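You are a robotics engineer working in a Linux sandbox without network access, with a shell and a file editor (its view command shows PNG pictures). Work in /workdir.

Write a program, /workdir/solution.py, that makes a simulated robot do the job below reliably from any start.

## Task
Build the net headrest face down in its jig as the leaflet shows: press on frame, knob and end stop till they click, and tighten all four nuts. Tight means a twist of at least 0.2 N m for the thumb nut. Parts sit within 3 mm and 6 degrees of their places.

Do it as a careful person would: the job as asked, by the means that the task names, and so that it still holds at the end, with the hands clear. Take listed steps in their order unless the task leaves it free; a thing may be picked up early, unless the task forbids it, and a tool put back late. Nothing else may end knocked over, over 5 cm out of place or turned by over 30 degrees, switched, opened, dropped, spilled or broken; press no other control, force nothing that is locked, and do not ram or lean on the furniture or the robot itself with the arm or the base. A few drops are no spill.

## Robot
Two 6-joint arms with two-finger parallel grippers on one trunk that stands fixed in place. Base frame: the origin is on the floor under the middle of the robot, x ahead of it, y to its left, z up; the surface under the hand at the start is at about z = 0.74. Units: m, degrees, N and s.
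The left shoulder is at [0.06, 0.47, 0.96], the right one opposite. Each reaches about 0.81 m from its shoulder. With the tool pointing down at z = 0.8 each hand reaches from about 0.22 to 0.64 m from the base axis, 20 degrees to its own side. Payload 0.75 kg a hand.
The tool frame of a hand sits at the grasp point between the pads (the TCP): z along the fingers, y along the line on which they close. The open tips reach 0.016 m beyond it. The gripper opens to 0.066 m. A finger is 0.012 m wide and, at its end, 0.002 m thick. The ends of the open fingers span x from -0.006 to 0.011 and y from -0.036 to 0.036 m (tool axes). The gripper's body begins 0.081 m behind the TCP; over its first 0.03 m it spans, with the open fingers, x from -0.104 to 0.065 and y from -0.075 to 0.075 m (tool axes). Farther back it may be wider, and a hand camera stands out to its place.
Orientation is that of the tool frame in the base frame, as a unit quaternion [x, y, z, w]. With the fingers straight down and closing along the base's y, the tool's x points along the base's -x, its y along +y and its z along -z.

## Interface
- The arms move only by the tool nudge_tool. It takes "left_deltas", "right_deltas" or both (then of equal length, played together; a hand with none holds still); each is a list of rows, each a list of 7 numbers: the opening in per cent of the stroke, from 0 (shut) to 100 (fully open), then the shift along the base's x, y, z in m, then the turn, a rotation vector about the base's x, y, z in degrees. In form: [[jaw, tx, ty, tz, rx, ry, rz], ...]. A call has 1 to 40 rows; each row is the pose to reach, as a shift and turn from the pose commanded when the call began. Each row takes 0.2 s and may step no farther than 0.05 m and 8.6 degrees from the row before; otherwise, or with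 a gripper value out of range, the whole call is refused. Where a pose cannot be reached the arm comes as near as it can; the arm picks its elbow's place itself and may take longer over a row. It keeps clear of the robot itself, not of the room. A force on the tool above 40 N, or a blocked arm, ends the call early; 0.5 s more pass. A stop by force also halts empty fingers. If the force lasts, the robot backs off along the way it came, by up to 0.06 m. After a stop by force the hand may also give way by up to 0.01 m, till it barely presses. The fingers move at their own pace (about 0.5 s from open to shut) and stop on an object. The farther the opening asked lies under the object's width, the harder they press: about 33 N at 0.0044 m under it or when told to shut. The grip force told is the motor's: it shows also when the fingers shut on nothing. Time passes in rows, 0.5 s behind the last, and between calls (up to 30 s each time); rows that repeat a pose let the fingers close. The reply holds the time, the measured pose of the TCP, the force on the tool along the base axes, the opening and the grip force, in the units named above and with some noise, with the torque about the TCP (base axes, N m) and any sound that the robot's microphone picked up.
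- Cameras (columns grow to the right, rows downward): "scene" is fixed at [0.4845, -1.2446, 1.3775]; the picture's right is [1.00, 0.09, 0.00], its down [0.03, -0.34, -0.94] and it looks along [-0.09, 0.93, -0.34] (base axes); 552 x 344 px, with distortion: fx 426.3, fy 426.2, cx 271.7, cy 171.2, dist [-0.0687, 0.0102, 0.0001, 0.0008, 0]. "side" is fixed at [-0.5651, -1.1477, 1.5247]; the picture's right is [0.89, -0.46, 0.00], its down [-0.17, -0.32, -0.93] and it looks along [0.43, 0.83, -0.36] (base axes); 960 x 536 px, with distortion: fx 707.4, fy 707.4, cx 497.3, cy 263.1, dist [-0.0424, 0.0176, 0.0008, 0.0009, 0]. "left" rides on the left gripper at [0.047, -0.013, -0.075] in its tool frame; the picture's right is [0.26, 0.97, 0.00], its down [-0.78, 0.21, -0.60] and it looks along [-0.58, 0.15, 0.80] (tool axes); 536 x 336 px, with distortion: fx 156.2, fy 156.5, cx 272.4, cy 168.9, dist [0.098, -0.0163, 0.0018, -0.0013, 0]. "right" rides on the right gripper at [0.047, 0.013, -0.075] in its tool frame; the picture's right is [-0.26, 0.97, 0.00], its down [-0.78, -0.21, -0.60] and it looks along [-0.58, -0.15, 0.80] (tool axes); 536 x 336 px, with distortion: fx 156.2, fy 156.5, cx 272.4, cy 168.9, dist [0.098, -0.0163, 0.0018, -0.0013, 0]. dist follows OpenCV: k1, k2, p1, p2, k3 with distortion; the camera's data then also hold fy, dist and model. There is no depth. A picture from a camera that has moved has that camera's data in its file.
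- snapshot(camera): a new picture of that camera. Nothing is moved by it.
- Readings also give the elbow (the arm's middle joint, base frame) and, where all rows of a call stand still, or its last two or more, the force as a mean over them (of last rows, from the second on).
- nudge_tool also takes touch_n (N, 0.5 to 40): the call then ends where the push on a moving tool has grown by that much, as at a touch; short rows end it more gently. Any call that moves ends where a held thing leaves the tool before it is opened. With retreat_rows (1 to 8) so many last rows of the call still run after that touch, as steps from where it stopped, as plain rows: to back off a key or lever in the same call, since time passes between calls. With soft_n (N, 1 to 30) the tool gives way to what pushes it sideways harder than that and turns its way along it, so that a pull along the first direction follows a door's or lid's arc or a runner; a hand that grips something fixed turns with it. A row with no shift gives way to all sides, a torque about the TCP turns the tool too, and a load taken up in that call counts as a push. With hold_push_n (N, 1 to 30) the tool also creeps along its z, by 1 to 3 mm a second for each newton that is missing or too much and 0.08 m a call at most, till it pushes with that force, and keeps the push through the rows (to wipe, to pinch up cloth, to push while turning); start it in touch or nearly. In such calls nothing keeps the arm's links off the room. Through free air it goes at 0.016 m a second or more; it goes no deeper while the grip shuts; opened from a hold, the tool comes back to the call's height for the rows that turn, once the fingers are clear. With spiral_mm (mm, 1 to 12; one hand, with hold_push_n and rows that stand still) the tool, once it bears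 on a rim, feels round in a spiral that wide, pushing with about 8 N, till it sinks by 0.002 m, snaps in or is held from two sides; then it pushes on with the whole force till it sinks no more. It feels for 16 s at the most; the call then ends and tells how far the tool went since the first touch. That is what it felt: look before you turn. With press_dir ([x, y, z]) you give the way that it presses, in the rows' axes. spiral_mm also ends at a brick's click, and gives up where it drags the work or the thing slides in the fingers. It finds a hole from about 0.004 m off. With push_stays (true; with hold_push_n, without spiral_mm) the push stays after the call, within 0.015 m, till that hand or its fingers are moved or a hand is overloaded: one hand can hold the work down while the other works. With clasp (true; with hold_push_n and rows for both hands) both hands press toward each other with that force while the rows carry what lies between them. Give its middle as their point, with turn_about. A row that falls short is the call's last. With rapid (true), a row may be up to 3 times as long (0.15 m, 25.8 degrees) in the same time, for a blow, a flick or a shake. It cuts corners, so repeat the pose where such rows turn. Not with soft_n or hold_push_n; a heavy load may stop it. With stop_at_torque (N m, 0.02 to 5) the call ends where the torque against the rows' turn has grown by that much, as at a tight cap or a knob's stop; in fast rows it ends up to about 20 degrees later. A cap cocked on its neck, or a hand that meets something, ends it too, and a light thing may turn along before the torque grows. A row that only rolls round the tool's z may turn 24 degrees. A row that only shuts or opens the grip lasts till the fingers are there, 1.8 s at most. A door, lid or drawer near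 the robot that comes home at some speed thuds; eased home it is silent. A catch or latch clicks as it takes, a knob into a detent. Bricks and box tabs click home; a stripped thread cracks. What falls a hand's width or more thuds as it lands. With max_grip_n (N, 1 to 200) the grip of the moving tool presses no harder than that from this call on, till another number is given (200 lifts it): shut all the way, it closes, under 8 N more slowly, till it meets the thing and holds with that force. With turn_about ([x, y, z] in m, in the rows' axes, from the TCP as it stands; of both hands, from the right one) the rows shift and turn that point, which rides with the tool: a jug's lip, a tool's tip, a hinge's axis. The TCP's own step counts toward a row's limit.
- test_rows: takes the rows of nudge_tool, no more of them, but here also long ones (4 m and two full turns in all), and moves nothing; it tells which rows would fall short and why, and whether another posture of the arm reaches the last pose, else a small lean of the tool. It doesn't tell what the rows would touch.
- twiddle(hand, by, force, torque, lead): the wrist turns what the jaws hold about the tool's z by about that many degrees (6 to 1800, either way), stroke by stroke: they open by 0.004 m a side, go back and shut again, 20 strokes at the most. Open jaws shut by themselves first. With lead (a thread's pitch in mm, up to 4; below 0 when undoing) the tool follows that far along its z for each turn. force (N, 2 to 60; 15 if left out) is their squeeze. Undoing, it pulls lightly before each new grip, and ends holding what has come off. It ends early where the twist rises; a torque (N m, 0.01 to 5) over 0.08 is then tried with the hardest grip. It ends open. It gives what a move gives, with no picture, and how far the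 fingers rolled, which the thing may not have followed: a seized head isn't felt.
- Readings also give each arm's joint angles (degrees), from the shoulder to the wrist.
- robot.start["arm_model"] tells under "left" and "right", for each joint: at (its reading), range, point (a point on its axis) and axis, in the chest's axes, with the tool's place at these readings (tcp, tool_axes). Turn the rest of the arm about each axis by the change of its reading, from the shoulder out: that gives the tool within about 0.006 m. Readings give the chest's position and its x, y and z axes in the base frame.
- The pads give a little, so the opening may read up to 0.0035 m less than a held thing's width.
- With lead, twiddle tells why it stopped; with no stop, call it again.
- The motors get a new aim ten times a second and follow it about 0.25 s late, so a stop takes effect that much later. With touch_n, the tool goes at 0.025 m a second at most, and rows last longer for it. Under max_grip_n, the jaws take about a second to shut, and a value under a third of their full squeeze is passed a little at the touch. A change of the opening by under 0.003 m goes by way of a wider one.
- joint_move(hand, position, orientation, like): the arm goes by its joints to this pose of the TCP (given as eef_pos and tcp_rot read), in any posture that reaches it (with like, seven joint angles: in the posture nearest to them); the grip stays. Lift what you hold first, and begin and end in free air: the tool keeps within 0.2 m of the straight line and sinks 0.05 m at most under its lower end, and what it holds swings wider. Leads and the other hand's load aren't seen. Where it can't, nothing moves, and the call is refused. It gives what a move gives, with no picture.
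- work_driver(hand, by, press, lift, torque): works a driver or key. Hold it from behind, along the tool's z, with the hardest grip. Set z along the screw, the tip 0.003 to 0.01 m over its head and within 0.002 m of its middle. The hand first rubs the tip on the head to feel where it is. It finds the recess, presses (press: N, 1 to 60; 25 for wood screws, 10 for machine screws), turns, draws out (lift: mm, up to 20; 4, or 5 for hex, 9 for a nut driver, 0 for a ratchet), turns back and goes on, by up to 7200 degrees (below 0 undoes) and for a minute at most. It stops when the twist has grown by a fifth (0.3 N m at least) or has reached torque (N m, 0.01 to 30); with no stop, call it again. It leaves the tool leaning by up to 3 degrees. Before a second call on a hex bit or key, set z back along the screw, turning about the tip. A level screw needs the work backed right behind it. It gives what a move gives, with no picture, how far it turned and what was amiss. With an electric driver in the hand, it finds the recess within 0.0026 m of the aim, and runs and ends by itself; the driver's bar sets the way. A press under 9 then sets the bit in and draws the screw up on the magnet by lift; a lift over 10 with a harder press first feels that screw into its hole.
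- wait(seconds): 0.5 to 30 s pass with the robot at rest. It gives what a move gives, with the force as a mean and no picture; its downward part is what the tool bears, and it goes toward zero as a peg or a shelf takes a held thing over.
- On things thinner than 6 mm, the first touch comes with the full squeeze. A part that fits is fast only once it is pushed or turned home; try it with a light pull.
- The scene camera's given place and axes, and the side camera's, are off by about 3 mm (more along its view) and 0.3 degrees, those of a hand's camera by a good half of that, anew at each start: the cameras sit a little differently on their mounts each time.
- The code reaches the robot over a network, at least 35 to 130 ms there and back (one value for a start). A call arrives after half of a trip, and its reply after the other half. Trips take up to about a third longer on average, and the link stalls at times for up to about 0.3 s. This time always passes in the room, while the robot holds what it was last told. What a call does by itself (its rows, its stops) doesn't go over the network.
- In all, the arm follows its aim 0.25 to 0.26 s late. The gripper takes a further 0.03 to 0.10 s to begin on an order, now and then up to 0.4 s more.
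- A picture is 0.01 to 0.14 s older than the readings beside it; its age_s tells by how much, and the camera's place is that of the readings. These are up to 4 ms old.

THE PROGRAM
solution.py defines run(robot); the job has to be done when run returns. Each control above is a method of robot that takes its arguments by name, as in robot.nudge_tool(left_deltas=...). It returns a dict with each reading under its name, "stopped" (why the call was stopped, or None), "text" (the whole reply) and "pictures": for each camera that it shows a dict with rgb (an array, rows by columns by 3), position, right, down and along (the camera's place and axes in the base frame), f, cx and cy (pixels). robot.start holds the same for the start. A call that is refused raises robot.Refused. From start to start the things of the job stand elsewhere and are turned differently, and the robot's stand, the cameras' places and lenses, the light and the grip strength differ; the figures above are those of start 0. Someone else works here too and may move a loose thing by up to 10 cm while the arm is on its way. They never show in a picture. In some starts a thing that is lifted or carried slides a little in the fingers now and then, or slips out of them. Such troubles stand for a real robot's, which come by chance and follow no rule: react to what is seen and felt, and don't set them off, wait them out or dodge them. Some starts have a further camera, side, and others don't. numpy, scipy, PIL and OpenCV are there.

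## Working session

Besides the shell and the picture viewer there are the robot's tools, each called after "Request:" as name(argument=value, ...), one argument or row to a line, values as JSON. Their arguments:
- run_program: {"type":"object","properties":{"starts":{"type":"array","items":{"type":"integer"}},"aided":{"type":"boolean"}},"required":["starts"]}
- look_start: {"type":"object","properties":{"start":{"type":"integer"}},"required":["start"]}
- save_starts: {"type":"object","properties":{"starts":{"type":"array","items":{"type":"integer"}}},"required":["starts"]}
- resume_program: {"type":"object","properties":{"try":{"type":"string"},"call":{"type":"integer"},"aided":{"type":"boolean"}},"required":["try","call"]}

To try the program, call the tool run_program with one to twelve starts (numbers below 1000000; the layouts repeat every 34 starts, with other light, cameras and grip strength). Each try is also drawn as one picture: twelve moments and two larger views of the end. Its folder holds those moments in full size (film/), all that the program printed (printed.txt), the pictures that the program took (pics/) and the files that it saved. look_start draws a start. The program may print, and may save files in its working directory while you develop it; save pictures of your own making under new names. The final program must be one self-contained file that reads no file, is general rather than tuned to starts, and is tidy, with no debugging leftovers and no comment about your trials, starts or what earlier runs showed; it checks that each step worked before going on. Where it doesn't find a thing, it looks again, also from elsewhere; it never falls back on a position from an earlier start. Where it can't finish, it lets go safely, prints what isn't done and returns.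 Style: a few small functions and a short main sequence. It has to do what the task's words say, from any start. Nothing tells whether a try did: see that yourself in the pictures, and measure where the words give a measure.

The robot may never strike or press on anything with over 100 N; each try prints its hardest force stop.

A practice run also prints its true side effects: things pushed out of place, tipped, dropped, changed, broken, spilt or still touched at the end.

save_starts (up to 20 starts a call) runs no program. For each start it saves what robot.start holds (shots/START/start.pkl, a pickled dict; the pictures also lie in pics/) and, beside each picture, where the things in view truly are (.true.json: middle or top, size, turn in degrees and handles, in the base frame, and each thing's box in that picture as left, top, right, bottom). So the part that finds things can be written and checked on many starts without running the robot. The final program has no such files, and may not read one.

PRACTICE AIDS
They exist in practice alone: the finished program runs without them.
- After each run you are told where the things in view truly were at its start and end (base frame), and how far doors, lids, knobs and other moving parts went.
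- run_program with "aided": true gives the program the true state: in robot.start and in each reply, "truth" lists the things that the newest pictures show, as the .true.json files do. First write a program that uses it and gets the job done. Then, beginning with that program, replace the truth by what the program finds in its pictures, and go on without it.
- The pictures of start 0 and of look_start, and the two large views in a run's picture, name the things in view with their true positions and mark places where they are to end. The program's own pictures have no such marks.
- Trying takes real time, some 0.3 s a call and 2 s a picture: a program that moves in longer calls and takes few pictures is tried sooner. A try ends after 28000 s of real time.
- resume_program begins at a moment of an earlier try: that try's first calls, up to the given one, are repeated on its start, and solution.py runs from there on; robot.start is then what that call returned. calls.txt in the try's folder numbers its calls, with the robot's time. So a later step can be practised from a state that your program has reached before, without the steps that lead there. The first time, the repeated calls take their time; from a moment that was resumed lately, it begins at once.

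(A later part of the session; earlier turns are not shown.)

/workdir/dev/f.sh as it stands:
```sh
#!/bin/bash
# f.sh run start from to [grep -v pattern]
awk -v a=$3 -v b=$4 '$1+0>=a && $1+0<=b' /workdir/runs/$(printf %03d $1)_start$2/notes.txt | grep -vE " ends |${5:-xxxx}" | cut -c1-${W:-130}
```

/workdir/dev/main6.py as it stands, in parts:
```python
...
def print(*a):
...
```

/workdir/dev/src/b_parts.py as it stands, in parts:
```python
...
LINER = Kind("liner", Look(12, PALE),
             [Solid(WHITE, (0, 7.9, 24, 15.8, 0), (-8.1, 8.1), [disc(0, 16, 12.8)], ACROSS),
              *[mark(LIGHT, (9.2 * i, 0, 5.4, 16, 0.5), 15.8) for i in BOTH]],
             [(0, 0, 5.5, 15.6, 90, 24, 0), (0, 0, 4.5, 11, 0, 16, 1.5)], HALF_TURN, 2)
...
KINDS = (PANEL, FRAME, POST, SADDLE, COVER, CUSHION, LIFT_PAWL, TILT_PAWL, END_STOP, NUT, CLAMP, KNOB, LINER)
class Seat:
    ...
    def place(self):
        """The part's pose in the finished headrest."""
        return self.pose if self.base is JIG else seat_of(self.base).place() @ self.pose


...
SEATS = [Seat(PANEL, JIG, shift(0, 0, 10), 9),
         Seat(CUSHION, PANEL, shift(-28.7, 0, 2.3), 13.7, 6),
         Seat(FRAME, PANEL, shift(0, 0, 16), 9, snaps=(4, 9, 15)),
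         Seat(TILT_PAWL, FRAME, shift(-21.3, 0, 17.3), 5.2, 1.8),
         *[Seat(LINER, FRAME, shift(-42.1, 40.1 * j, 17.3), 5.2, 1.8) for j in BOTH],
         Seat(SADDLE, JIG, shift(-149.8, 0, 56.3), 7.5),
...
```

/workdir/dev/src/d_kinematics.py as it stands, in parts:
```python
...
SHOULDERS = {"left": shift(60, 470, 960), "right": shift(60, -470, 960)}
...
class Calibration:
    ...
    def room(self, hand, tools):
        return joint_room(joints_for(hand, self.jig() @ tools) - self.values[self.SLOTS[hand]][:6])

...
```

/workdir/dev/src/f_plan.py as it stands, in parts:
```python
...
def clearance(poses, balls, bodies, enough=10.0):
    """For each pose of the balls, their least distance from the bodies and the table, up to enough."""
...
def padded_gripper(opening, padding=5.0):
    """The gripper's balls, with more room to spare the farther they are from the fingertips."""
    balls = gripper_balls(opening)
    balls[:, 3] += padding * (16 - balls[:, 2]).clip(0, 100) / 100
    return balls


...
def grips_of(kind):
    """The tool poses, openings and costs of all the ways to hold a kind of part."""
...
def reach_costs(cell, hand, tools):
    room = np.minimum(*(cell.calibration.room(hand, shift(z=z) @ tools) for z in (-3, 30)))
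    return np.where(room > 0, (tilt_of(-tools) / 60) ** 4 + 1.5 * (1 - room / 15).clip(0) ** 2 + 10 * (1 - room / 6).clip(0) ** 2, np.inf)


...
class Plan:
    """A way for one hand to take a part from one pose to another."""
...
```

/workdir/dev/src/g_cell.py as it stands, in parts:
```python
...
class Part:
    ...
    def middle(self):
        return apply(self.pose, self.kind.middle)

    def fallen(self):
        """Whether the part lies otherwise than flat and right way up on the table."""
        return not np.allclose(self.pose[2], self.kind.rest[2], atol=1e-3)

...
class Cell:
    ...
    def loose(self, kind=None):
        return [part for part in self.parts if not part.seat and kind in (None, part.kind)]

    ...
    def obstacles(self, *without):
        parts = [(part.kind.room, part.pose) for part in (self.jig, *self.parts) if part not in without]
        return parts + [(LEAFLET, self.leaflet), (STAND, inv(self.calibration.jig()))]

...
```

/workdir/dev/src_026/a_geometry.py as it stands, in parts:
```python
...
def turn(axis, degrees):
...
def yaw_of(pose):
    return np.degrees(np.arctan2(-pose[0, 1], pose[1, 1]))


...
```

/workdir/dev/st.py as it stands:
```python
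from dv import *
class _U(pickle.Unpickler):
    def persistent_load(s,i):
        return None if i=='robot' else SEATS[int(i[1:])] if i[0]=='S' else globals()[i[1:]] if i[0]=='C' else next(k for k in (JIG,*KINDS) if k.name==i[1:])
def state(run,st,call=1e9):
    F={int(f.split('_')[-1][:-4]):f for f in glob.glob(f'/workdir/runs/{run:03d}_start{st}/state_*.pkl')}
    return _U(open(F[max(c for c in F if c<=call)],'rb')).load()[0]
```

```bash
cd /workdir/dev; cat src/h_survey.py
```

```text
# ---------------------------------------------------------------- finding things

GRAIN = 2.0
ASIDES = (0, 0), (-60, 50), (-60, -50)
TABLE_AXES = np.arange(-310, 230, GRAIN), np.arange(-610, 610, GRAIN)
OFF_TABLE = level_grid(np.array([-2000, -305]), np.arange(-900, 901, 50)).reshape(-1, 3)


def correlate(image, template):
    return cv2.filter2D(image.astype(np.float32), -1, template.astype(np.float32), borderType=cv2.BORDER_CONSTANT)


def spot_jig(view):
    """How well a patch of wood on the blue table matches the jig, and where it is."""
    steps = np.arange(-600, 601, 5.0)
    grid = level_grid(steps, steps, 9.0)
    pixels = view.project(grid)
    red, _, blue = np.moveaxis(view.colours(pixels), -1, 0)
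    warmth = view.shows(pixels) * ((red - blue) / (red + blue + 20) * 10).clip(-1, 1)
    gap = JIG.shape.distance(grid[70:-70, 70:-70])
    ring = (gap > 0) & (gap < 30)
    scores = correlate(warmth, (gap < 0) / (gap < 0).sum() - ring / ring.sum())
    return scores.max(), grid.reshape(-1, 3)[scores.argmax(), :2]


def tones_of(colours):
    """Lightness, warmth and redness of colours that are given as shares of the table's."""
    return np.log(colours + 0.01) @ np.float32([(1 / 3, 1, 1), (1 / 3, 0, -2), (1 / 3, -1, 1)])


def top_view(views, grid):
    """The tones at the points of a grid, and how well each is seen."""
    total, weights = 0, 1e-6
    for view in views:
        rays, pixels = view.pose[:3, 3] - grid, view.project(grid)
        weight = view.shows(pixels) * unit(rays)[..., 2] ** 6 * 270 ** 2 / (rays ** 2).sum(-1)
        total, weights = total + view.colours(pixels) / view.table_colour * weight[..., None], weights + weight
    return tones_of((total + 1e-6) / weights[..., None]), weights


def likeness(tones, ranges):
    low, high = np.transpose(ranges)
    return (0.5 + np.minimum(tones - low, high - tones) / [0.2, 0.07, 0.15]).min(-1).clip(0, 1)


@functools.cache
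def footprint(kind):
    """A template that is positive on the part, seen from above, and negative round it."""
    steps = np.arange(0, np.linalg.norm(kind.shape.high[:2] - kind.middle[:2]) + 12, GRAIN)
    steps = np.r_[-steps[:0:-1], steps]
    covered = np.any([kind.shape.distance(level_grid(steps + kind.middle[0], steps + kind.middle[1], z)) < 0
                      for z in np.arange(2, kind.shape.high[2], 5)], axis=0)
    gap = GRAIN * cv2.distanceTransform(np.uint8(~covered), cv2.DIST_L2, 5)
    ring = (gap / 2 - 1.5).clip(0, 1) * (gap < 9)
    return covered / covered.sum() - ring / ring.sum()


def matches(views, kind, vacant):
    """The poses in which the vacant part of the table best shows a kind's colour and footprint."""
    grid, template = level_grid(*TABLE_AXES, kind.look.height), footprint(kind)
    like = likeness(top_view(views, grid)[0], kind.look.tones) * vacant
    yaws, middle = np.arange(0, 360 / len(kind.twins), min(20, 900 / len(template))), (len(template) // 2,) * 2
    scores = np.array([correlate(like, cv2.warpAffine(template, cv2.getRotationMatrix2D(middle, yaw, 1), None))
                       for yaw in yaws])
    best = scores.max(0)
    for _ in range(kind.count + 3):
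        i, j = np.unravel_index(best.argmax(), best.shape)
        if best[i, j] > 0.3:
            place = shift(*grid[i, j, :2]) @ turn("z", yaws[scores[:, i, j].argmax()])
            yield from place @ turn("z", (0,) if kind.twins == ROUND else (0, 180 / len(kind.twins))) @ kind.rest
        cv2.circle(best, (int(j), int(i)), len(template) // 3 + 3, 0, -1)


def levelled(kind, like, pose):
    """The pose nearest to the given one that a part comes to when it is slid on the level from like."""
    turned = pose @ inv(like)
    turned = turn("z", np.degrees(np.arctan2(turned[1, 0] - turned[0, 1], turned[0, 0] + turned[1, 1]))) @ like
    return shift(*(apply(pose, kind.middle) - apply(turned, kind.middle))[:2]) @ turned


def best_views(cell, views, part):
    """Up to three pictures that show most of a part, from near by and from above; the best comes last."""
    points, worth = apply(part.pose, part.kind.balls[:, :3]), {}
    for view in views:
        ray = view.pose[:3, 3] - part.middle()
        worth[view] = view.sees(points, cell.bodies(part)).mean() ** 2 * ray[2] / (ray @ ray)
    return [view for view in sorted(views, key=worth.get)[-3:] if worth[view] >= 0.55 * max(worth.values())]


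def contrast(view, part):
    """How much more a part's colour shows on it than round it."""
    look, (points, normals) = part.kind.look, part.kind.shape.skin
    points, normals = apply(part.pose, points), normals @ part.pose[:3, :3].T
    pixels = view.project(points)
    facing = (unit(view.pose[:3, 3] - points) * normals).sum(1).clip(0) * (normals[:, 2] + 0.1).clip(0) * view.shows(pixels)
    ring = view.silhouette(*part.body(), 9) & ~view.silhouette(*part.body(), 3) & (view.free > 0)
    inside, outside = (likeness(tones_of(colours / view.table_colour), look.tones)
                       for colours in (values_at(view.rgb, pixels), view.rgb[ring]))
    return np.average(inside, weights=facing + 1e-9) - outside.sum() / (len(outside) + 1)


def ends_right(view, part):
    """Zero where the light marks that tell a part's ends apart show at the right end, and less where they don't."""
    if not len(part.kind.look.marks):
        return 0
    tones, weights = top_view([view], apply(part.pose @ turn("z", HALF_TURN), part.kind.look.marks))
    return np.average(tones[0, :, 0] - tones[1, :, 0], weights=weights.min(0)).clip(-0.2, 0.2) - 0.2


def examine(cell, views, part):
    """Improves a flat part's pose from the pictures that show it best; returns how well they show it, up to 2."""
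    views, scores, doubt = best_views(cell, views, part), [], min(part.kind.size.max() / 10, 8)
    pose, _ = cell.locate(views, part, [doubt, doubt, 0.3, 0.2, 0.2, 6], reach=int(2 * doubt))
    part.pose = levelled(part.kind, part.pose, pose)
    for view in views:
        pose, share = cell.locate([view], part, [2, 2, 0.3, 0.2, 0.2, 3], reach=5)
        scores.append(share + contrast(view, Part(part.kind, pose)) + ends_right(view, Part(part.kind, pose)))
        if share > 0.4:
            part.pose = levelled(part.kind, part.pose, pose)
    return np.mean(scores)


def recognise(cell, views, sure):
    """Adds the missing parts that the pictures show lying flat with a score above sure; returns the doubtful ones."""
    def fits_in(part):
        return part.kind in cell.missing() and all(
            min(other.distance(*part.body()), part.distance(*other.body())) > -1 for other in cell.parts)

    vacant = np.min([table_gaps(*TABLE_AXES, *body) for body in cell.obstacles()], axis=0) > 3
    found = [Part(kind, pose) for kind in cell.missing() for pose in matches(views, kind, vacant)]
    scores = {part: examine(cell, views, part) for part in found}
    ranking = sorted(scores, key=scores.get, reverse=True)
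    for part in ranking:
        if scores[part] > sure and fits_in(part) and part.kind not in cell.dropped:
            note('found', part.kind.name, scores[part], part.pose[:2, 3], yaw_of(part.pose))
            cell.parts.append(part)
    return [part for part in ranking if scores[part] > 0.6 and part.kind in cell.missing()]


class Evidence:
    """The colours and edges in a picture that speak for a kind of part, with those of the known things left out."""

    def __init__(self, cell, view, kind):
        self.view, self.kind, bodies = view, kind, cell.bodies()
        like = likeness(tones_of(view.rgb / view.table_colour), kind.look.tones).astype(np.float32)
        pieces = [apply(pose, piece[:, :3]) for shape, pose in [*bodies, (LEAFLET, cell.leaflet)]
                  for piece in shape.pieces if len(piece)]
        unclaimed = view.free > 0
        for piece in sorted([*pieces, OFF_TABLE], key=lambda piece: -piece[:, 2].max()):
            region = view.region(piece, 3) & unclaimed
            unclaimed &= ~region
            if like[region].sum() > 0.3 * region.sum():
                like[region] = like[region].clip(0, 0.48)
        like[view.free == 0] = 0.35
        self.colour = cv2.GaussianBlur(like, (5, 5), 1) - 0.5
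        known = [view.outline(*body, bodies)[:, :6] for body in bodies if view.shows(view.project(body[1][:3, 3]))]
        self.edges = self.edge_maps(np.vstack([np.zeros((0, 6)), *known]))

    def headings(self, points, directions):
        """The pixels of edge samples, and which of eight directions they run in."""
        pixels = self.view.project(points)
        along = self.view.project(points + directions) - pixels
        return pixels, np.rint(np.arctan2(along[..., 1], along[..., 0]) * 8 / np.pi).astype(int) % 8

    def edge_maps(self, known):
        """For each of the eight directions, how far each pixel is from an edge that runs that way and isn't known."""
        image, maps = np.log(cv2.GaussianBlur(self.view.rgb, (5, 5), 0.9) + 15), []
        dx, dy = (np.int16(100 * cv2.Sobel(image, -1, *order)) for order in ((1, 0), (0, 1)))
        found = (cv2.Canny(dx, dy, 14, 28, L2gradient=True) > 0) & (self.view.free > 0)
        heading = np.angle(np.square(dy - 1j * dx).sum(2))
        pixels, headings = self.headings(known[:, :3], known[:, 3:])
        for k in range(8):
            empty = np.uint8(~found | (np.cos(heading - k * np.pi / 4) < 0.77))
            for x, y in np.rint(pixels[(headings - k + 1) % 8 < 3]).astype(int).tolist():
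                cv2.circle(empty, (x, y), 2, 1, -1)
            clutter = cv2.blur(np.float32(1 - empty), (15, 15))
            maps.append(cv2.distanceTransform(empty, cv2.DIST_L2, 3) + 30 * (clutter - 0.15).clip(0))
        return np.hstack(maps)

    def rate(self, poses, blur):
        """How well a part in each pose would cover the colours and lie on the edges."""
        eyes, shape = apply(inv(poses), self.view.pose[None, :3, 3]), self.kind.shape
        points, normals = (skin[:50] for skin in shape.skin)
        facing = (unit(eyes - points) * normals).sum(2).clip(0) * (poses[:, 2, :3] @ normals.T + 0.3).clip(0)
        covered = (facing * values_at(self.colour, self.view.project(apply(poses, points)))).mean(1)
        rays = unit(eyes - shape.rims[:, :3])
        first, second = (rays * shape.rims[:, 6:9]).sum(2), (rays * shape.rims[:, 9:12]).sum(2)
        which, rim = np.nonzero(first * second < 0)
        points, directions = np.einsum("nij,nkj->kni", poses[which, :3, :3], shape.rims[rim, :6].reshape(-1, 2, 3))
        pixels, headings = self.headings(points + poses[which, :3, 3], directions)
        pixels[:, 0] = pixels[:, 0].clip(0, self.colour.shape[1] - 1) + self.colour.shape[1] * headings
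        near = np.exp(-values_at(self.edges, pixels) / blur)
        return 4 * covered + np.bincount(which, near, len(poses)) / (np.bincount(which, None, len(poses)) + 5)


def height_map(cell):
    """The height of the known things over a grid on the table, pins and studs left out."""
    grid = level_grid(*TABLE_AXES)
    heights = np.zeros(grid.shape[:2], np.float32)
    for shape, pose in cell.bodies():
        corners = apply(pose, shape.edges[:, :3])
        over = ((grid > corners.min(0)) & (grid < corners.max(0)))[..., :2].all(2)
        for z in np.arange(corners[:, 2].min() + 1.5, corners[:, 2].max(), 2):
            inside = shape.distance(apply(inv(pose), grid[over] + [0, 0, z])) < 0
            heights[over] = np.maximum(heights[over], inside * (z + 1))
    return cv2.morphologyEx(heights, cv2.MORPH_OPEN, np.ones((5, 5)))


def tumble(cell, views, lost, radius):
    """Poses near a lost part's, any way up, in which it would best explain the pictures; the best come first."""
    def dropped(poses):
        points = apply(poses, [*kind.shape.rims[:, :3], *kind.shape.skin[0][:40]])
        below = values_at(heights.T, (points[..., :2] - [axis[0] for axis in TABLE_AXES]) / GRAIN)
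        return shift(z=(below - points[..., 2]).max(1)) @ poses

    def shaken(poses, length, angle):
        turns, middles = shift(np.zeros(len(poses))), apply(poses, kind.middle[None])[:, 0].T
        spins = random.normal(size=(len(poses), 3)) * (random.random((len(poses), 3)) < 0.5)
        turns[:, :3, :3] = Rotation.from_rotvec(angle * spins, degrees=True).as_matrix()
        return dropped(shift(*middles + length * random.normal(size=middles.shape)) @ turns @ shift(*-middles) @ poses)

    kind, heights, random = lost.kind, height_map(cell), np.random.default_rng(0)
    pictures = [Evidence(cell, view, kind) for view in views]
    rests = np.array([kind.rest] * 3 + [rest for rests in kind.rests for rest in rests])
    spots = lost.middle()[:2, None] + random.uniform(-radius, radius, (2, 9000)) * np.linspace(0.3, 1, 9000)
    poses = shift(*spots) @ turn("z", random.uniform(0, 360, 9000)) @ random.choice(rests, 9000)
    poses = np.vstack([shaken(poses, 0, 8), shaken(np.array([lost.pose] * 3000), radius / 8, 18)])
    for count, steps, blur in ((600, 12, 7), (200, 20, 4), (80, 25, 2.5)):
        scores = sum(picture.rate(poses, blur) for picture in pictures)
        poses, scores = poses[np.argsort(-scores)[:count]], -np.sort(-scores)[:count]
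        for _ in range(steps):
            moved = shaken(poses, 0.7 * blur, 25 * blur / kind.size.max() ** 0.5)
            tried = sum(picture.rate(moved, blur) for picture in pictures)
            poses, scores = np.where((tried > scores)[:, None, None], moved, poses), np.maximum(tried, scores)
    return poses[np.argsort(-scores)]


def settle(cell, views, kind, pose):
    """The part that the pictures show near a pose, and how well they show it, up to 2."""
    part = Part(kind, pose)
    for doubt, reach in ((2.5, 8), (1.0, 4)):
        part.pose, share = cell.locate(views, part, np.repeat([doubt, doubt * 20 / kind.size.max() ** 0.5], 3), reach=reach)
    points = np.pad([*kind.shape.edges[::3, :3], *kind.shape.skin[0][:200]], ((0, 0), (0, 1)))
    afloat = abs(clearance(part.pose, points, cell.bodies(), 30))
    return part, share + np.mean([contrast(view, part) for view in views]) - 0.04 * max(afloat - 1.5, 0)


def plausibility(cell, views, part):
    """What speaks for or against the way up that a part lies: its tell-tale edges, and that large parts seldom flip."""
    kind, found, length = part.kind, 0, 8
    for view in views if kind.tell else ():
        face = apply(part.pose, kind.tell.edges[:, :3].mean(0))
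        outward = part.pose[:3, 2] * np.sign(kind.tell.low[2] - kind.middle[2])
        rows = view.outline(kind.tell, part.pose, cell.bodies())
        if len(rows) > 3 and unit(view.pose[:3, 3] - face) @ outward > 0.3:
            edges = Edges(view, rows, 3)
            found += edges.weight @ (edges.match(np.zeros(len(rows)), 1)[0].clip(0, 1) - 0.3)
            length += edges.weight.sum()
    return (0.03 + kind.size.max() / 2000) * (part.pose[2, 2] - 1) + 0.25 * np.tanh(6 * found / length)


def find_fallen(cell, views, lost, radius):
    """The part, and its score, that the pictures best show within radius of a lost one."""
    kind, poses = lost.kind, [lost.pose]
    for pose in tumble(cell, views, lost, radius):
        if len(poses) < 8 and np.abs(apply(np.array(poses) - pose, kind.balls[:, :3])).max((1, 2)).min() > 8:
            poses.append(pose)
    best, _ = max((settle(cell, views, kind, pose) for pose in poses), key=lambda found: found[1])
    found = [settle(cell, views, kind, best.pose @ flip) for flip in kind.lookalikes()]
    note('fallen', kind.name, *[f"{tilt_of(p.pose):.0f}:{s:.2f}{plausibility(cell, views, p):+.2f}" for p, s in found], best.middle())
    return max(found, key=lambda found: found[1] + plausibility(cell, views, found[0]))


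def find_leaflet(views, otherwise):
    """The pose of the leaflet's lower edge: the line beyond the jig where the table's blue gives way to paper."""
    poses = (shift(*np.mgrid[110:215:3, -45:46:15])[..., None, :, :] @ turn("z", range(-14, 15, 2))).reshape(-1, 4, 4)
    before, beyond = (likeness(top_view(views, apply(poses, [(x, y, 0) for y in range(-200, 201, 20)]))[0], PALE)
                      for x in (-5, 5))
    note('leaflet', (beyond - before).mean(1).max(), to_twist(poses[(beyond - before).mean(1).argmax()]))
    steps = (beyond - before).mean(1)
    return poses[steps.argmax()] if steps.max() > 0.3 else otherwise


def viewpoints(cell, hand, target, distances):
    """Free tool poses from which the camera sees a point above its fingers."""
    sights = apply(MOUNTS[hand], np.outer(distances, unit(np.array([0, -0.55, 1]))))
    leans = turn("z", np.arange(0, 360, 20))[:, None] @ turn("y", np.arange(130, 231, 12.5))
    tools = (shift(*target) @ leans[:, :, None] @ shift(*-sights.T)).reshape(-1, 4, 4)
    tools = tools[cell.calibration.room(hand, tools) > 5]
    if len(tools):
        tools = tools[clearance(tools, padded_gripper(4), cell.obstacles(), 50) > 49]
    return tools


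def look_at(cell, target, distance=270, aside=(0, 0)):
    """A picture of a point, taken from about aside of straight above it."""
    options, target = [], np.r_[target, 0][:3]
    for hand, arm in cell.arms.items():
        tools = viewpoints(cell, hand, target, distance + np.array([0, 25, 50, 90, 140, 220]))
        for tool, repeats in zip(tools, cell.repeats(hand, tools) + np.zeros(len(tools))):
            away = (tool @ MOUNTS[hand])[:3, 3] - target - [*aside, distance]
            swing = np.abs(joints_for(hand, cell.calibration.jig() @ tool) - arm.joints).max()
            options.append((np.linalg.norm(away) + swing / 3 + 25 * repeats, arm, tool))
    if not options:
        raise Trouble("a place can't be looked at")
    _, arm, tool = min(options, key=lambda option: option[0])
    arm.jaws = 4
    cell.travel(arm, tool)
    return cell.look(arm)


def find_jig(cell):
    for waist in (None, 35, 55, 15):
        sightings = []
        for arm in cell.arms.values():
            if waist:
                arm.follow(plan_path(cell, arm, PARKED + [waist * SENSES[arm.hand][0], 10, -20, 0, -10, 0]))
            sightings.append(spot_jig(arm.view()))
        score, place = max(sightings, key=lambda sighting: sighting[0])
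        note('jig', sightings)
        if score > 0.85:
            return cell.calibration.move_jig(place)
    raise Trouble("the jig isn't to be seen")


def calibrate(cell, arm):
    """Looks at the jig from the poses that tell most about the arm's errors."""
    calibration, hand = cell.calibration, arm.hand

    def worth(tool):
        joints = calibration.joints(hand, tool)
        far = np.linalg.norm((tool @ MOUNTS[hand])[:3, 3] - [-60, 0, 200 if seen else 290])
        doubt = np.log(np.linalg.det(calibration.doubt(hand, joints))) if seen else 0
        return doubt - np.abs(joints - arm.joints).max() / 80 - (far / 110) ** 2 - 3 * cell.repeats(hand, tool)

    seen, arm.jaws = 0, 4
    for target in itertools.islice(itertools.cycle(((-70, 0), (-60, 70), (-60, -70))), 16):
        cell.travel(arm, max(viewpoints(cell, hand, target, (220, 290, 370) if seen else (290, 370)), key=worth))
        view = arm.view()
        if not seen:
            view.pose = shift(*-spot_jig(view)[1]) @ view.pose
        cell.look(arm, view)
        seen = sum(sighting[0] == hand for sighting in calibration.sightings)
        if seen >= 7:
            return
    raise Trouble(f"the {hand} camera doesn't make out the jig")


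def survey(cell, aside):
    """Pictures of the whole table."""
    targets = ((-210, 70), (-200, 250), (-190, 440), (40, 440), (60, 240), (100, 60))
    views = [look_at(cell, (x, y * j), aside=aside) for j in BOTH for x, y in targets]
    grid = level_grid(np.arange(-270, 131, 20), np.arange(-520, 521, 20))
    for aside in ASIDES:
        seen = top_view(views, grid)[1] + (JIG.shape.distance(grid) < 5)
        if seen.min() < 0.1:
            views.append(look_at(cell, grid.reshape(-1, 3)[seen.argmin(), :2], aside=aside))
    cell.leaflet = find_leaflet(views, cell.leaflet)
    return views


def look_round(cell, place, distance):
    """Pictures of a place from three sides."""
    return [look_at(cell, place, distance, distance * aside) for aside in np.array([(-0.2, -0.7), (-0.7, 0), (-0.1, 0.7)])]


def scrutinise(cell, lost):
    """Looks round a lost part's place, and then closely at what shows there, for a part that may lie any way up."""
    kind = lost.kind
    part, score = find_fallen(cell, look_round(cell, lost.middle() * [1, 1, 0.3], 240), lost, 160)
    if score > 0.6:
        views = look_round(cell, part.middle(), 115 + kind.size.max() / 3)
        part, score = find_fallen(cell, views, part, 30)
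    if score > 0.95:
        flat = Part(kind, levelled(kind, kind.rest, part.pose))
        if np.abs(apply(flat.pose - part.pose, kind.balls[:, :3])).max() < 3.5:
            part = flat
            examine(cell, views, part)
        note('found fallen', kind.name, score, part.middle(), tilt_of(part.pose))
        cell.parts.append(part)


def identify(cell, views):
    """Adds the missing parts that the pictures show, after a closer look at those that they leave in doubt."""
    recognise(cell, views, 1.35)
    tried = []
    for part in recognise(cell, views, 1.35):
        alike = [other for other in tried if other.kind is part.kind]
        if part.kind in cell.missing() and len(alike) <= part.kind.count and all(
                np.linalg.norm(other.middle() - part.middle()) > 20 for other in alike):
            tried.append(part)
            if part.kind in cell.dropped:
                scrutinise(cell, part)
            else:
                distance = 150 + part.kind.size.max() / 2
                recognise(cell, [look_at(cell, part.middle(), distance, (0, 50 * j)) for j in BOTH], 1.2)


def find_missing(cell):
    """Looks for lost parts where they were last seen, then for all missing ones over the whole table."""
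    while cell.lost:
        lost = cell.lost.pop()
        if lost.kind in cell.missing() and lost.kind not in cell.dropped:
            identify(cell, [look_at(cell, lost.middle() + [0, 60 * j, 0]) for j in BOTH])
        if lost.kind in cell.missing():
            scrutinise(cell, lost)
    for aside in ASIDES:
        if cell.missing():
            identify(cell, survey(cell, aside))
        cell.dropped = cell.missing()
    if cell.missing():
        raise Trouble(f"the {cell.missing()[0].name} isn't to be seen")
```

```bash
cd /workdir/dev; cat src/b_parts.py src/d_kinematics.py
```

```text
# ---------------------------------------------------------------- the kit

# How a solid's side and top differ from what lies behind them in a picture.
WOOD, DARK, LIGHT, BLUE, RED, SHADED, WHITE, GREY, YELLOW, ANY, UNSEEN = range(11)
WARMER, YELLOWER, BLUER, REDDER = (1, 0, -1), (0.8, 0.4, -0.9), (-1, 0, 1), (1, -0.5, -0.5)
LIGHTER, DARKER, EITHER = (0.33,) * 3, (-0.33,) * 3, (0, 0, 0)
TINTS = np.array([(WARMER, WARMER), (DARKER, DARKER), (LIGHTER, LIGHTER), (BLUER, BLUER), (REDDER, REDDER),
                  (DARKER, LIGHTER), (EITHER, LIGHTER), (DARKER, EITHER), (YELLOWER, YELLOWER),
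                  (EITHER, EITHER), (EITHER, EITHER)])

BOTH = (-1, 1)
ACROSS = turn("x", 90)
HALF_TURN, ROUND = (0, 180), tuple(range(0, 360, 20))


def disc(x, y, diameter):
    return x, y, diameter, diameter, diameter / 2


def mark(paint, rect, z):
    """A flat patch on top of a part or, at a height of zero, on its underside."""
    return Solid(paint, rect, (z - 0.05,), frame=turn("y", 0 if z else 180))


def stud(x, y, foot, top):
    return Solid(ANY, disc(x, y, 5.6), (foot, top - 1.5, (top, 1)))


Look = collections.namedtuple("Look", "height tones marks", defaults=[()])
Look.__doc__ = """The height of what shows of a part from above, the ranges of its lightness, warmth and redness
against the table's, and points that are lighter than they would be with the part turned round."""
BLACK, STEEL = ((-9, -0.3), (0.02, 0.45), (-0.2, 0.3)), ((-0.5, 0.4), (0.07, 0.45), (-0.2, 0.3))
PALE = (-0.4, 9), (0.1, 0.45), (-0.2, 0.3)
COBALT, SPONGE = ((-0.8, 9), (-9, -0.12), (-9, 9)), ((-0.7, 9), (0.5, 1.05), (-9, -0.2))
ORANGE, SCARLET = ((-9, 9), (0.8, 9), (-0.3, 0.4)), ((-9, 9), (0.6, 9), (0.45, 9))


class Kind:
    """A kind of part, as it stands in the headrest, with its origin in the middle of its underside.

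    grips are (x, y, height of the fingertips, top of the gripped faces, direction of closing, width, cost);
    twins are the turns that leave the part looking the same; rest is how it lies on the table, and rests are
    all the ways that it can: right way up, on a side and upside down. The hands keep out of what is beneath it,
    tell holds faint edges by which its two faces can be told apart, and lean is the hand's tilt that shows it best.
    """

    def __init__(self, name, look, solids, grips, twins=(0,), count=1, rest=np.eye(4), beneath=(), tell=(), lean=-8):
        self.name, self.shape, self.grips = name, Shape(*solids), np.array(grips, float)
        self.look, self.twins, self.count, self.room = look, twins, count, Shape(*solids, *beneath)
        self.tell, self.lean = Shape(*tell) if tell else None, lean
        self.middle, points = (self.shape.low + self.shape.high) / 2, self.shape.edges[:, :3]
        points = points[np.unique(np.rint(points / 14), axis=0, return_index=True)[1]]
        self.balls, self.size = np.c_[points, np.full(len(points), 3.0)], self.shape.high - self.shape.low
        self.rest, sides = self.laid(rest), [self.laid(turn(axis, 90 * j)) for axis in "xy" for j in BOTH]
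        sides = [side for side in sides[::min(len(twins), 4)] if abs(side[2, :3] @ self.size) < 60]
        self.rests = [self.rest], sides, [self.laid(turn("x", 180))]

    def laid(self, turned):
        """The pose of the part, so turned, on the table with its middle over the origin."""
        lowest = apply(turned, self.shape.edges[:, :3])[:, 2].min()
        return shift(*-apply(turned, self.middle)[:2], -lowest) @ turned

    def lookalikes(self):
        """The quarter and half turns round its middle after which the part fills much the same room, twins aside."""
        turns = {}
        for angles in itertools.product(range(0, 360, 90), repeat=3):
            turned = np.rint(turn("x", angles[0]) @ turn("y", angles[1]) @ turn("z", angles[2]))
            heading = turned[:3, 0] if len(self.twins) == 1 else np.abs(turned[:3, 0]) * (self.twins != ROUND)
            if np.allclose(np.abs(turned[:3, :3]) @ self.size, self.size, rtol=0.2):
                turns.setdefault((*turned[:3, 2], *heading), shift(*self.middle) @ turned @ shift(*-self.middle))
        return list(turns.values())


JIG = Kind("jig", None,
           [Solid(WOOD, (0, 0, 155.2, 295.3, 8), (0, 9.6)),
            Solid(WOOD, (-124.75, 0, 129.5, 129.3, 8), (0, 9.6)),
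            Solid(GREY, (-149.8, 0, 39.6, 103.7, 3), (9.6, 55.8)),
            *[Solid(WHITE, (65.9 * i, 70 * j, 9.1, 29.1, 3), (9.6, 16.6, (18.3, 1.3))) for i in BOTH for j in BOTH],
            *[Solid(WHITE, (0, 135.9 * j, 29.1, 9.1, 3), (9.6, 16.6, (18.3, 1.3))) for j in BOTH],
            *[Solid(ANY, disc(-149.8, 38 * j, 7.7), (55.8, 61.7, (64.5, 1.5))) for j in BOTH]], [])

PANEL = Kind("net panel",
             Look(14, ((-9, -0.35), (-9, 0.45), (-9, 9)), [(x, 83.5 * j, 13) for x in (-36, -28, -20, -12) for j in BOTH]),
             [Solid(DARK, (0, 0, 120, 260, 35.5), (0, 16), [(0, 0, 89.4, 229.3, 22.5)]),
              Solid(UNSEEN, (0, 0, 100, 240, 26), (-0.5, 3)),
              *[Solid(SHADED, disc(0, 122.2 * j, 6.5), (16, 21.3, (23.3, 1))) for j in BOTH],
              *[Solid(LIGHT, (-27.1, 83.5 * j, 35.6, 3.5, 0), (11, 13)) for j in BOTH],
              *[Solid(LIGHT, (-11.05, 75.4 * j, 3.5, 16.2, 0), (11, 13)) for j in BOTH]],
             [(52.4 * i, y, 5, 16, 90, 15.3, (y / 24) ** 2) for i in BOTH for y in range(-60, 61, 20)]
             + [(x, 122.3 * j, 10.5, 16, 0, 15.3, 12) for j in BOTH for x in (-12, 12)])
CUSHION = Kind("cushion", Look(18, SPONGE), [Solid(YELLOW, (0, 0, 28, 160, 4.2), (0, 18.1, (22, 3.9)))],
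               [(0, y, 8, 18.5, 90, 28, abs(y) / 30) for y in (-50, -25, 0, 25, 50)], HALF_TURN)
FRAME = Kind("frame", Look(12, BLACK),
             [Solid(DARK, (0, 0, 123.2, 263.5, 38), (0, 14.3), [(18, 0, 52.3, 225, 18.4)]),
              *[Solid(SHADED, (x, y, dx + 5, dy + 5, 0), (14.3, 22.4), [(x, y, dx, dy, 0)])
                for x, y, dx, dy in ((-42.1, 40.2, 25.2, 17.2), (-42.1, -40.2, 25.2, 17.2), (-21.3, 0, 15.2, 25.2))],
              *[Solid(SHADED, disc(-42.1, 64.3 * j, 17.4), (14.3, 31.7)) for j in BOTH],
              *[stud(-42.1, 64.3 * j, 31.7, 58) for j in BOTH]],
             [(-34.9, y, 3, 14.3, 90, 53.5, abs(y / 22) ** 3) for y in range(-60, 61, 15)]
             + [(-21.3, 0, 15.8, 22.4, 0, 30.2, 9)])
TILT_PAWL = Kind("tilt pawl", Look(10, ORANGE), [Solid(RED, (0, 0, 14, 24, 1.8), (0, 13.4))],
                 [(0, 0, 5, 13, 0, 24, 0), (0, 0, 5, 13, 90, 14, 0.3)], HALF_TURN,
                 tell=[mark(ANY, (2 * i, 0, 2, 18, 0), 13.4) for i in BOTH])
LINER = Kind("liner", Look(12, PALE),
             [Solid(WHITE, (0, 7.9, 24, 15.8, 0), (-8.1, 8.1), [disc(0, 16, 12.8)], ACROSS),
              *[mark(LIGHT, (9.2 * i, 0, 5.4, 16, 0.5), 15.8) for i in BOTH]],
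             [(0, 0, 5.5, 15.6, 90, 24, 0), (0, 0, 4.5, 11, 0, 16, 1.5)], HALF_TURN, 2)
SADDLE = Kind("saddle", Look(22, BLACK),
              [Solid(DARK, (0, 0, 43.8, 108, 6), (0, 8)),
               *[Solid(DARK, (0, y * j, 43.8, 24, radius), (8, top)) for j in BOTH
                 for y, radius, top in ((42, 6, 36), (34.6, 0, 36), (20.3, 0, 20))],
               *[stud(0, 40 * j, 36, 61) for j in BOTH]],
              [(0, y * j, z, top, 90, 44, cost) for j in BOTH for y, z, top, cost in ((15, 8, 20, 0), (31, 21, 36, 0.7))]
              + [(0, 38.3 * j, 24, 36, 0, 31.4, 4) for j in BOTH],
              HALF_TURN)
LIFT_PAWL = Kind("lift pawl", Look(9, COBALT),
                 [Solid(BLUE, (0, 0, 60, 15.9, 0), (0, 11.3)),
                  *[Solid(BLUE, (30.55 * i, 0, 13.9, 25.8, 2.8), (0, 11.3)) for i in BOTH]],
                 [(0, 0, 5, 11.3, 0, 16, 1)] + [(31 * i, 0, 2.5, 11.3, 0, 26, 0) for i in BOTH], HALF_TURN,
                 tell=[mark(DARK, (23.9 * i, 0, 1.2, 14, 0), 0) for i in BOTH])
POST = Kind("post", Look(25, STEEL),
            [Solid(ANY, (-93.5, 0, 197.4, 44, 3), (30, 44.5, (46, 1.5))),
             Solid(ANY, disc(0, 12, 11.6), (-50, 50), frame=ACROSS),
             Solid(ANY, disc(0, 12, 24), (-22, 22), frame=ACROSS),
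             Hull(ANY, [(x, 22 * j, z) for j in BOTH for x, z in ((5.2, 44.5), (11.7, 14.5), (-10, 13), (-34, 30), (-34, 44.5))]),
             *[Solid(SHADED, disc(x, 0, 8), (46, 52, (54, 1))) for x in (-50, -178)],
             *[mark(LIGHT, (x, 0, 1.8, 32, 0), 46) for x in (-65, -115, -165)]],
            [(x, 0, 32.5, 44.5, 0, 44, abs(x + 72) / 12) for x in (-72, -62, -50)],
            rest=turn("y", -8.9), beneath=[Solid(UNSEEN, (-95.5, 0, 195, 44, 5), (-46, 30))])
CLAMP = Kind("clamp", Look(11, PALE, [(x, y, 13) for x in BOTH for y in (-13, -11)]),
             [Solid(ANY, (0, 0, 26, 45, 5), (0, 11, (13, 1.4))), *[mark(ANY, (0, 0, 23, 42, 3.5), 13)] * 2,
              *[mark(DARK, disc(0, 11.8, 6.5), z) for z in (0, 13)] * 4],
             [(0, 7, 2.5, 11.5, 90, 26, 0), (0, 0, 2.5, 11.5, 0, 45, 1)]
             + [(0, 15 * j, 3.5, 11.5, 90, 26, 3) for j in BOTH], count=2, tell=[mark(ANY, (0, -9, 12, 18, 0), 0)])
COVER = Kind("cover", Look(9, BLACK),
             [Solid(DARK, (0, 0, 44.2, 108, 6), (0, 9.2, (11.9, 2.7))),
              *[mark(DARK, disc(0, 40 * j, 7), 11.9) for j in BOTH]],
             [(0, y, 2.5, 9.5, 90, 44, abs(y) / 25) for y in (-25, 0, 25)], HALF_TURN)
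NUT = Kind("thumb nut", Look(11, COBALT),
           [Solid(BLUE, disc(0, 0, 25.1), ((0, 2), 3, 12.5, (14, 1.5))), *[mark(WOOD, disc(0, 0, 9.8), z) for z in (0, 14)]],
           [(0, 0, 3.5, 12.5, 0, 26, 0)], ROUND, 4, tell=[mark(LIGHT, disc(0, 0, 17), 0)])
END_STOP = Kind("end stop", Look(11, SCARLET), [Solid(RED, disc(0, 0, 22), (0, 12.3, (13.8, 1.5)))],
                [(0, 0, 3.5, 12.3, 0, 22, 0)], ROUND, tell=[mark(DARK, disc(0, 0, 8.2), 0)], lean=8)
KNOB = Kind("knob", Look(25, PALE),
            [Solid(ANY, disc(0, 0, 19.5), (0, 20)), Solid(ANY, disc(0, 0, 27.5), (20, 25.8, (28, 2.2)))],
            [(0, 0, 17, 25.8, 0, 28, 0)], ROUND, lean=20)
KINDS = (PANEL, FRAME, POST, SADDLE, COVER, CUSHION, LIFT_PAWL, TILT_PAWL, END_STOP, NUT, CLAMP, KNOB, LINER)


class Seat:
    """Where a part goes on its base, how far above that it first meets its guides and where it is let go.

    snaps are the pushes, in newtons, to try on a part that has to click.
    """

    def __init__(self, kind, base, pose, entry, sunk=0.0, snaps=()):
        self.kind, self.base, self.pose, self.entry, self.sunk, self.snaps = kind, base, pose, entry, sunk, snaps

    def place(self):
        """The part's pose in the finished headrest."""
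        return self.pose if self.base is JIG else seat_of(self.base).place() @ self.pose


def seat_of(kind):
    return next(seat for seat in SEATS if seat.kind is kind)


SEATS = [Seat(PANEL, JIG, shift(0, 0, 10), 9),
         Seat(CUSHION, PANEL, shift(-28.7, 0, 2.3), 13.7, 6),
         Seat(FRAME, PANEL, shift(0, 0, 16), 9, snaps=(4, 9, 15)),
         Seat(TILT_PAWL, FRAME, shift(-21.3, 0, 17.3), 5.2, 1.8),
         *[Seat(LINER, FRAME, shift(-42.1, 40.1 * j, 17.3), 5.2, 1.8) for j in BOTH],
         Seat(SADDLE, JIG, shift(-149.8, 0, 56.3), 7.5),
         Seat(LIFT_PAWL, SADDLE, shift(0, 0, 8), 12),
         Seat(POST, FRAME, shift(-42.1, 0, 20.2), 16),
         *[Seat(CLAMP, FRAME, shift(-42.1, 52.3 * j, 33) @ turn("z", 90 - 90 * j), 25) for j in BOTH],
         Seat(COVER, SADDLE, shift(0, 0, 36.7), 24.3),
         *[Seat(NUT, FRAME, shift(-42.1, 64.3 * j, 46), 12, 5) for j in BOTH],
         *[Seat(NUT, SADDLE, shift(0, 40 * j, 49), 12, 5) for j in BOTH],
         Seat(KNOB, POST, shift(-50, 0, 46), 8, snaps=(2, 4, 7)),
         Seat(END_STOP, POST, shift(-178, 0, 46), 8, snaps=(2, 4, 6))]

# The part of the table that the post will overhang.
OVERHANG = Shape(Solid(UNSEEN, (-195, 0, 130, 130, 30), (0, 30)))

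# Room to keep out of: round the leaflet (from the middle of its lower edge) and round the robot's own stand (base frame).
LEAFLET = Shape(Hull(UNSEEN, [(x, 225 * j, z) for j in BOTH for x, z in ((-6, 0), (88, 270), (250, 0), (250, 270))]))
STAND = Shape(Solid(UNSEEN, (0, 0, 385, 1500, 0), (700, 852)),
              *[Solid(UNSEEN, disc(60, 470 * j, 170), (840, 980)) for j in BOTH])

# One finger and its knuckle in the tool's frame, with y counted from the fingertip's inner face.
FINGER = np.array([(8.9, 0, 16), (0, 0, 16), (9, 1.2, 16), (0, 1.2, 16),
                   (21, 4, -40), (20.7, 24.5, -40), (-19, 4.5, -45), (-19, 25, -45)])
KNUCKLE = np.array([(x, y, z) for y in (5, 33) for x, z in
                    ((22, -39), (28.5, -48), (29.5, -54), (20, -66), (-19, -45), (-19, -85), (10, -85))])
PAD, TIPS = (1.5, 0, 12.0), np.array([(-5.5, 0, 16), (9.5, 0, 16)])


def gripper_balls(opening):
    """Balls (x, y, z, radius) that fill the fingers and the hand."""
    balls = [(x, y, -96, 15) for x in (-8, 10) for y in range(-60, 61, 20)]
    balls += [(54, 12, -84, 13), (54, -12, -84, 13), (35, 0, -94, 13), (-80, 0, -120, 22), (-50, 0, -120, 25),
              (0, 0, -125, 32), (0, 0, -160, 30), (0, 0, -200, 35)]
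    balls += [(x, y, z, 8) for x, z in ((-98, -103), (-104, -115)) for y in (-15, 0, 15)]
    for back in (0.8, 4, 8, 13, 19, 26, 35, 45, 56, 70, 86):
        inner, outer = min(0.08 * back, 5), min(1.5 + 0.45 * back, 33)
        radius = (outer - inner) / 2
        low, high = np.clip(-0.5 - 0.31 * back, -19, -5.5) + radius, min(9 + 0.24 * back, 29) - radius
        balls += [(x, j * (opening / 2 + inner + radius), 16 - back, radius)
                  for x in np.linspace(low, high, 3) for j in BOTH]
    return np.array(balls, float)


# ---------------------------------------------------------------- kinematics

SHOULDERS = {"left": shift(60, 470, 960), "right": shift(60, -470, 960)}
SENSES = {"left": np.array([-1, 1, 1, -1, 1, -1]), "right": np.ones(6)}
MOUNTS = {"left": from_twist([47.14, -12.52, -75, -31.18, -24.0, 72.39]),
          "right": from_twist([47.14, 12.52, -75, -25.7, -33.41, 100.83])}
ELBOW, FOREARM, TOOL = (59.55, 0, 300.0), 300.0, 199.8
AXES = (2, 1, 1, 2, 1, 2)
LOWEST, HIGHEST = np.array([-120, -60, 25, -140, 12, -172]), np.array([120, 68, 160, 140, 122, 172])


def links(hand, joints):
    """The poses of the six links; the last is the tool's."""
    steps = (SHOULDERS[hand], np.eye(4), shift(*ELBOW), shift(z=FOREARM), np.eye(4), shift(z=TOOL))
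    pose, poses = np.eye(4), []
    for step, axis, angle in zip(steps, AXES, joints):
        pose = pose @ step @ turn("xyz"[axis], angle)
        poses.append(pose)
    return np.array(poses)


def joints_for(hand, tools):
    """Joint angles for tool poses in the base frame; beyond its reach the arm is stretched toward them."""
    x, y, z = np.moveaxis(tools[..., :3, 3] - TOOL * tools[..., :3, 2] - SHOULDERS[hand][:3, 3], -1, 0)
    upper, crank = np.linalg.norm(ELBOW), np.arctan2(ELBOW[0], ELBOW[2])
    bend = np.arccos(np.clip((x * x + y * y + z * z - upper ** 2 - FOREARM ** 2) / (2 * upper * FOREARM), -1, 1))
    lean = np.arctan2(np.hypot(x, y), z) - np.arctan2(FOREARM * np.sin(bend), upper + FOREARM * np.cos(bend))
    arm = np.degrees([np.arctan2(y, x), lean - crank, bend + crank])
    rest = turn("y", -arm[1] - arm[2]) @ turn("z", -arm[0]) @ tools
    wrist = np.degrees([np.arctan2(rest[..., 1, 2], rest[..., 0, 2]), np.arccos(rest[..., 2, 2].clip(-1, 1)),
                        np.arctan2(rest[..., 2, 1], -rest[..., 2, 0])])
    return np.stack([*arm, *wrist], -1)


def joint_room(joints):
    """How far the joints are from the nearest end of their useful ranges."""
    return np.minimum(joints - LOWEST, HIGHEST - joints).min(-1)


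def turn_slopes(poses, axes, frame):
    """How frame moves, in its own axes, for a degree round an axis of each pose."""
    seen = inv(frame) @ poses
    axes = seen[range(len(axes)), :3, axes]
    return np.c_[np.radians(np.cross(seen[:, :3, 3], axes)), axes].T


def weight_torques(poses):
    """Roughly the torque, in N m, that the arm's weight puts on each joint."""
    torques = np.zeros(6)
    for mass, link, centre in ((0.8, 1, (20, 0, 200)), (0.75, 2, (0, 0, 190)), (1.0, 5, (5, 0, -110))):
        lever = apply(poses[link], centre) - poses[:, :3, 3]
        axes = poses[range(6), :3, AXES]
        torques[:link + 1] += (0.0098 * mass * (lever[:, 0] * axes[:, 1] - lever[:, 1] * axes[:, 0]))[:link + 1]
    return torques


class Calibration:
    """The jig's place and each arm's joint offsets, sag and camera seat, from sightings of the jig."""

    ARM_GUESS = np.r_[np.zeros(6), 0, 0.03, 0.1, 0.2, 0, 0, np.zeros(6)]
    ARM_SPREAD = np.r_[1, 1, 0.7, 3, 2, 3, 0.01, 0.08, 0.1, 0.3, 0.3, 0.01, 1.2, 1.5, 2, 0.2, 0.2, 0.2]
    PLAY = np.array([0.3, 0.3, 0.3, 0.06, 0.06, 0.06])
    SLOTS = {"left": slice(3, 21), "right": slice(21, 39)}

    def __init__(self):
        self.guess = np.r_[550, 0, 0, self.ARM_GUESS, self.ARM_GUESS]
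        self.spread = np.r_[30, 30, 0.1, self.ARM_SPREAD, self.ARM_SPREAD]
        self.values, self.covariance = self.guess.copy(), np.diag(self.spread ** 2)
        self.sightings = []

    def jig(self):
        return shift(*self.values[:2], TABLE) @ turn("z", self.values[2])

    def move_jig(self, by):
        self.guess[:2] += by
        self.values[:2] += by

    def deviation(self, hand, joints):
        values = self.values[self.SLOTS[hand]]
        return values[:6] + values[6:12] * weight_torques(links(hand, joints))

    def tool(self, hand, joints):
        return inv(self.jig()) @ links(hand, joints + self.deviation(hand, joints))[-1]

    def joints(self, hand, tool):
        joints = joints_for(hand, self.jig() @ tool)
        return joints - self.deviation(hand, joints - self.deviation(hand, joints))

    def room(self, hand, tools):
        return joint_room(joints_for(hand, self.jig() @ tools) - self.values[self.SLOTS[hand]][:6])

    def mount(self, hand):
        return MOUNTS[hand] @ from_twist(self.values[self.SLOTS[hand]][12:])

    def camera(self, hand, joints):
        """The camera's pose, and how it moves against the jig with each of the values."""
        poses = links(hand, joints + self.deviation(hand, joints))
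        camera = poses[-1] @ self.mount(hand)
        turns = turn_slopes(np.vstack([poses, [self.jig()]]), AXES + (2,), camera)
        slopes = np.zeros((6, len(self.values)))
        slopes[:3, :2], slopes[:, 2] = -camera[:2, :3].T, -turns[:, 6]
        slopes[:, self.SLOTS[hand]] = np.c_[turns[:, :6], turns[:, :6] * weight_torques(poses), np.eye(6)]
        return inv(self.jig()) @ camera, slopes

    def doubt(self, hand, joints):
        """Covariance of the camera's pose against the jig."""
        slopes = self.camera(hand, joints)[1]
        return slopes @ self.covariance @ slopes.T + np.diag(self.PLAY ** 2)

    def learn(self, hand, joints, camera, information):
        weight = inv(inv(information + 1e-6 * np.eye(6)) + np.diag(self.PLAY ** 2))
        self.sightings.append((hand, joints, camera, weight))
        for _ in range(3 if len(self.sightings) < 12 else 1):
            matrix, vector = np.diag(self.spread ** -2), (self.guess - self.values) / self.spread ** 2
            for hand, joints, seen, weight in self.sightings:
                camera, slopes = self.camera(hand, joints)
                error = to_twist(inv(camera) @ seen)
                pull = slopes.T @ weight / (1 + error @ weight @ error / 20)
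                matrix, vector = matrix + pull @ slopes, vector + pull @ error
            self.covariance = inv(matrix)
            self.values = self.values + self.covariance @ vector
```

```bash
cd /workdir/dev; W=170 ./f.sh 27 67 300 340 "held|seen"; cat > e.py <<'E'
from st import *
import st
c=state(27,67)
print(c.calibration.values[:3])
for p in c.loose(): print(p.kind.name,p.middle().round(0),round(yaw_of(p.pose)),p.fallen())
p=c.loose(LINER)[0];seat=SEATS[5]
for h in SHOULDERS:
    pl=Plan(c,h,p,p.pose,seat.place(),seat.sunk);print(h,pl.take_costs.min(),pl.put_costs.min())
    grips,w,_=grips_of(LINER);tools=(p.pose@turn('z',LINER.twins))[:,None]@grips
    r=reach_costs(c,h,tools);print(np.isfinite(r).sum(),r.size, c.calibration.room(h,tools).max())
    if np.isfinite(r).any():
      for i,b in enumerate(c.obstacles(p)):
        g=clearance(tools[np.isfinite(r)],padded_gripper(35),[b]);
        if g.min()<0: print(i,[k.name for k in KINDS if k.room is b[0]],(g>0).sum(),g.max())
E
python e.py
```

```text
300 729s plan knob left 0.03 [-1.9 0.0 35.0] [-0.0 0.0 164.0] [-38.6 458.1 0.0]
307 744s at grip [-1.7 -0.1 -0.5 -0.1 0.2 -0.2]
308 746s width 26.30 28.00 [-1.5 0.1 -0.6 -0.1 0.2 0.0]
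316 764s plan thumb nut right 0.22 [3.2 0.0 20.1] [-0.0 0.0 -172.0] [-68.6 -473.8 0.0]
324 788s at grip [0.4 -0.0 -0.6 0.1 -0.0 0.0]
325 790s width 24.80 26.00 [0.3 -0.2 -1.0 0.2 0.1 0.0]
332 804s TROUBLE no hand gets a grip on the liner
332 804s truth [-41.0 -39.0 51.0] 0.00 0 [43.0 59.0]
332 804s truth [-276.0 195.0 8.0] 46.00 0 [0.0 16.0]
332 804s == step 5 liner cpu 124
332 804s TROUBLE no hand gets a grip on the liner
332 804s truth [-41.0 -39.0 51.0] 0.00 0 [43.0 59.0]
332 804s truth [-276.0 195.0 8.0] 46.00 0 [0.0 16.0]
332 804s == step 5 liner cpu 126
332 804s 'dev stop'
332 804s end cpu 126
[474.31  20.62  -0.17]
lift pawl [-140. -305.    6.] 174 False
cover [-140. -225.    6.] 81 False
end stop [-198. -385.    7.] 0 False
clamp [-192. -110.    6.] -106 False
liner [-275.  196.    8.] 48 False
clamp [ 44. 333.   6.] -73 False
knob [-40. 456.  14.] 146 False
thumb nut [-268. -128.    7.] 0 False
thumb nut [-26. 317.   7.] -23 False
saddle [  35. -214.   30.] 87 False
thumb nut [ -69. -473.    7.] -82 False
post [ -47. -395.   13.] 0 False
thumb nut [-132.  297.    7.] 110 False
left inf 1.470942594161496
226 300 40.417666311767086
0 [] 207 5.879521109590388
1 ['lift pawl'] 210 5.879521109590388
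2 ['cover'] 210 5.879521109590388
3 ['end stop'] 210 5.879521109590388
4 ['tilt pawl'] 210 5.879521109590388
5 ['cushion'] 210 5.879521109590388
6 ['clamp'] 210 5.879521109590388
7 ['liner'] 210 5.879521109590388
8 ['clamp'] 210 5.879521109590388
9 ['frame'] 210 5.879521109590388
10 ['knob'] 210 5.879521109590388
11 ['thumb nut'] 210 5.879521109590388
12 ['thumb nut'] 210 5.879521109590388
13 ['saddle'] 210 5.879521109590388
14 ['thumb nut'] 210 5.879521109590388
15 ['post'] 210 5.879521109590388
16 ['thumb nut'] 209 5.879521109590388
17 ['net panel'] 210 5.879521109590388
18 [] 210 5.879521109590388
19 [] 0 -10.041836178003178
right inf 1.957656150707115
16 300 5.043747962282623
0 [] 13 5.009173635277979
1 ['lift pawl'] 13 5.009173635277979
2 ['cover'] 13 5.009173635277979
3 ['end stop'] 13 5.009173635277979
4 ['tilt pawl'] 13 5.009173635277979
5 ['cushion'] 13 5.009173635277979
6 ['clamp'] 13 5.009173635277979
7 ['liner'] 13 5.009173635277979
8 ['clamp'] 13 5.009173635277979
9 ['frame'] 13 5.009173635277979
10 ['knob'] 13 5.009173635277979
11 ['thumb nut'] 13 5.009173635277979
12 ['thumb nut'] 13 5.009173635277979
13 ['saddle'] 13 5.009173635277979
14 ['thumb nut'] 13 5.009173635277979
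15 ['post'] 13 5.009173635277979
16 ['thumb nut'] 13 5.009173635277979
17 ['net panel'] 13 5.009173635277979
18 [] 13 5.009173635277979
19 [] 0 -61.124035184726154
```

```bash
cd /workdir; grep -h "out of reach" runs/02[3-7]_start*/notes.txt | cut -c1-420 | head -12; grep -n STAND dev/src_026/*.py; ls shots | head -3; ls shots/33/pics
```

```text
dev/src_026/b_parts.py:188:STAND = Shape(Solid(UNSEEN, (0, 0, 350, 1500, 0), (700, 840)),
dev/src_026/g_cell.py:54:        return parts + [(LEAFLET, self.leaflet), (STAND, inv(self.calibration.jig()))]
0
1
10
000_left.json
000_left.png
000_left.true.json
000_right.json
000_right.png
000_right.true.json
000_scene.json
000_scene.png
000_scene.true.json
000_side.json
000_side.png
000_side.true.json
```

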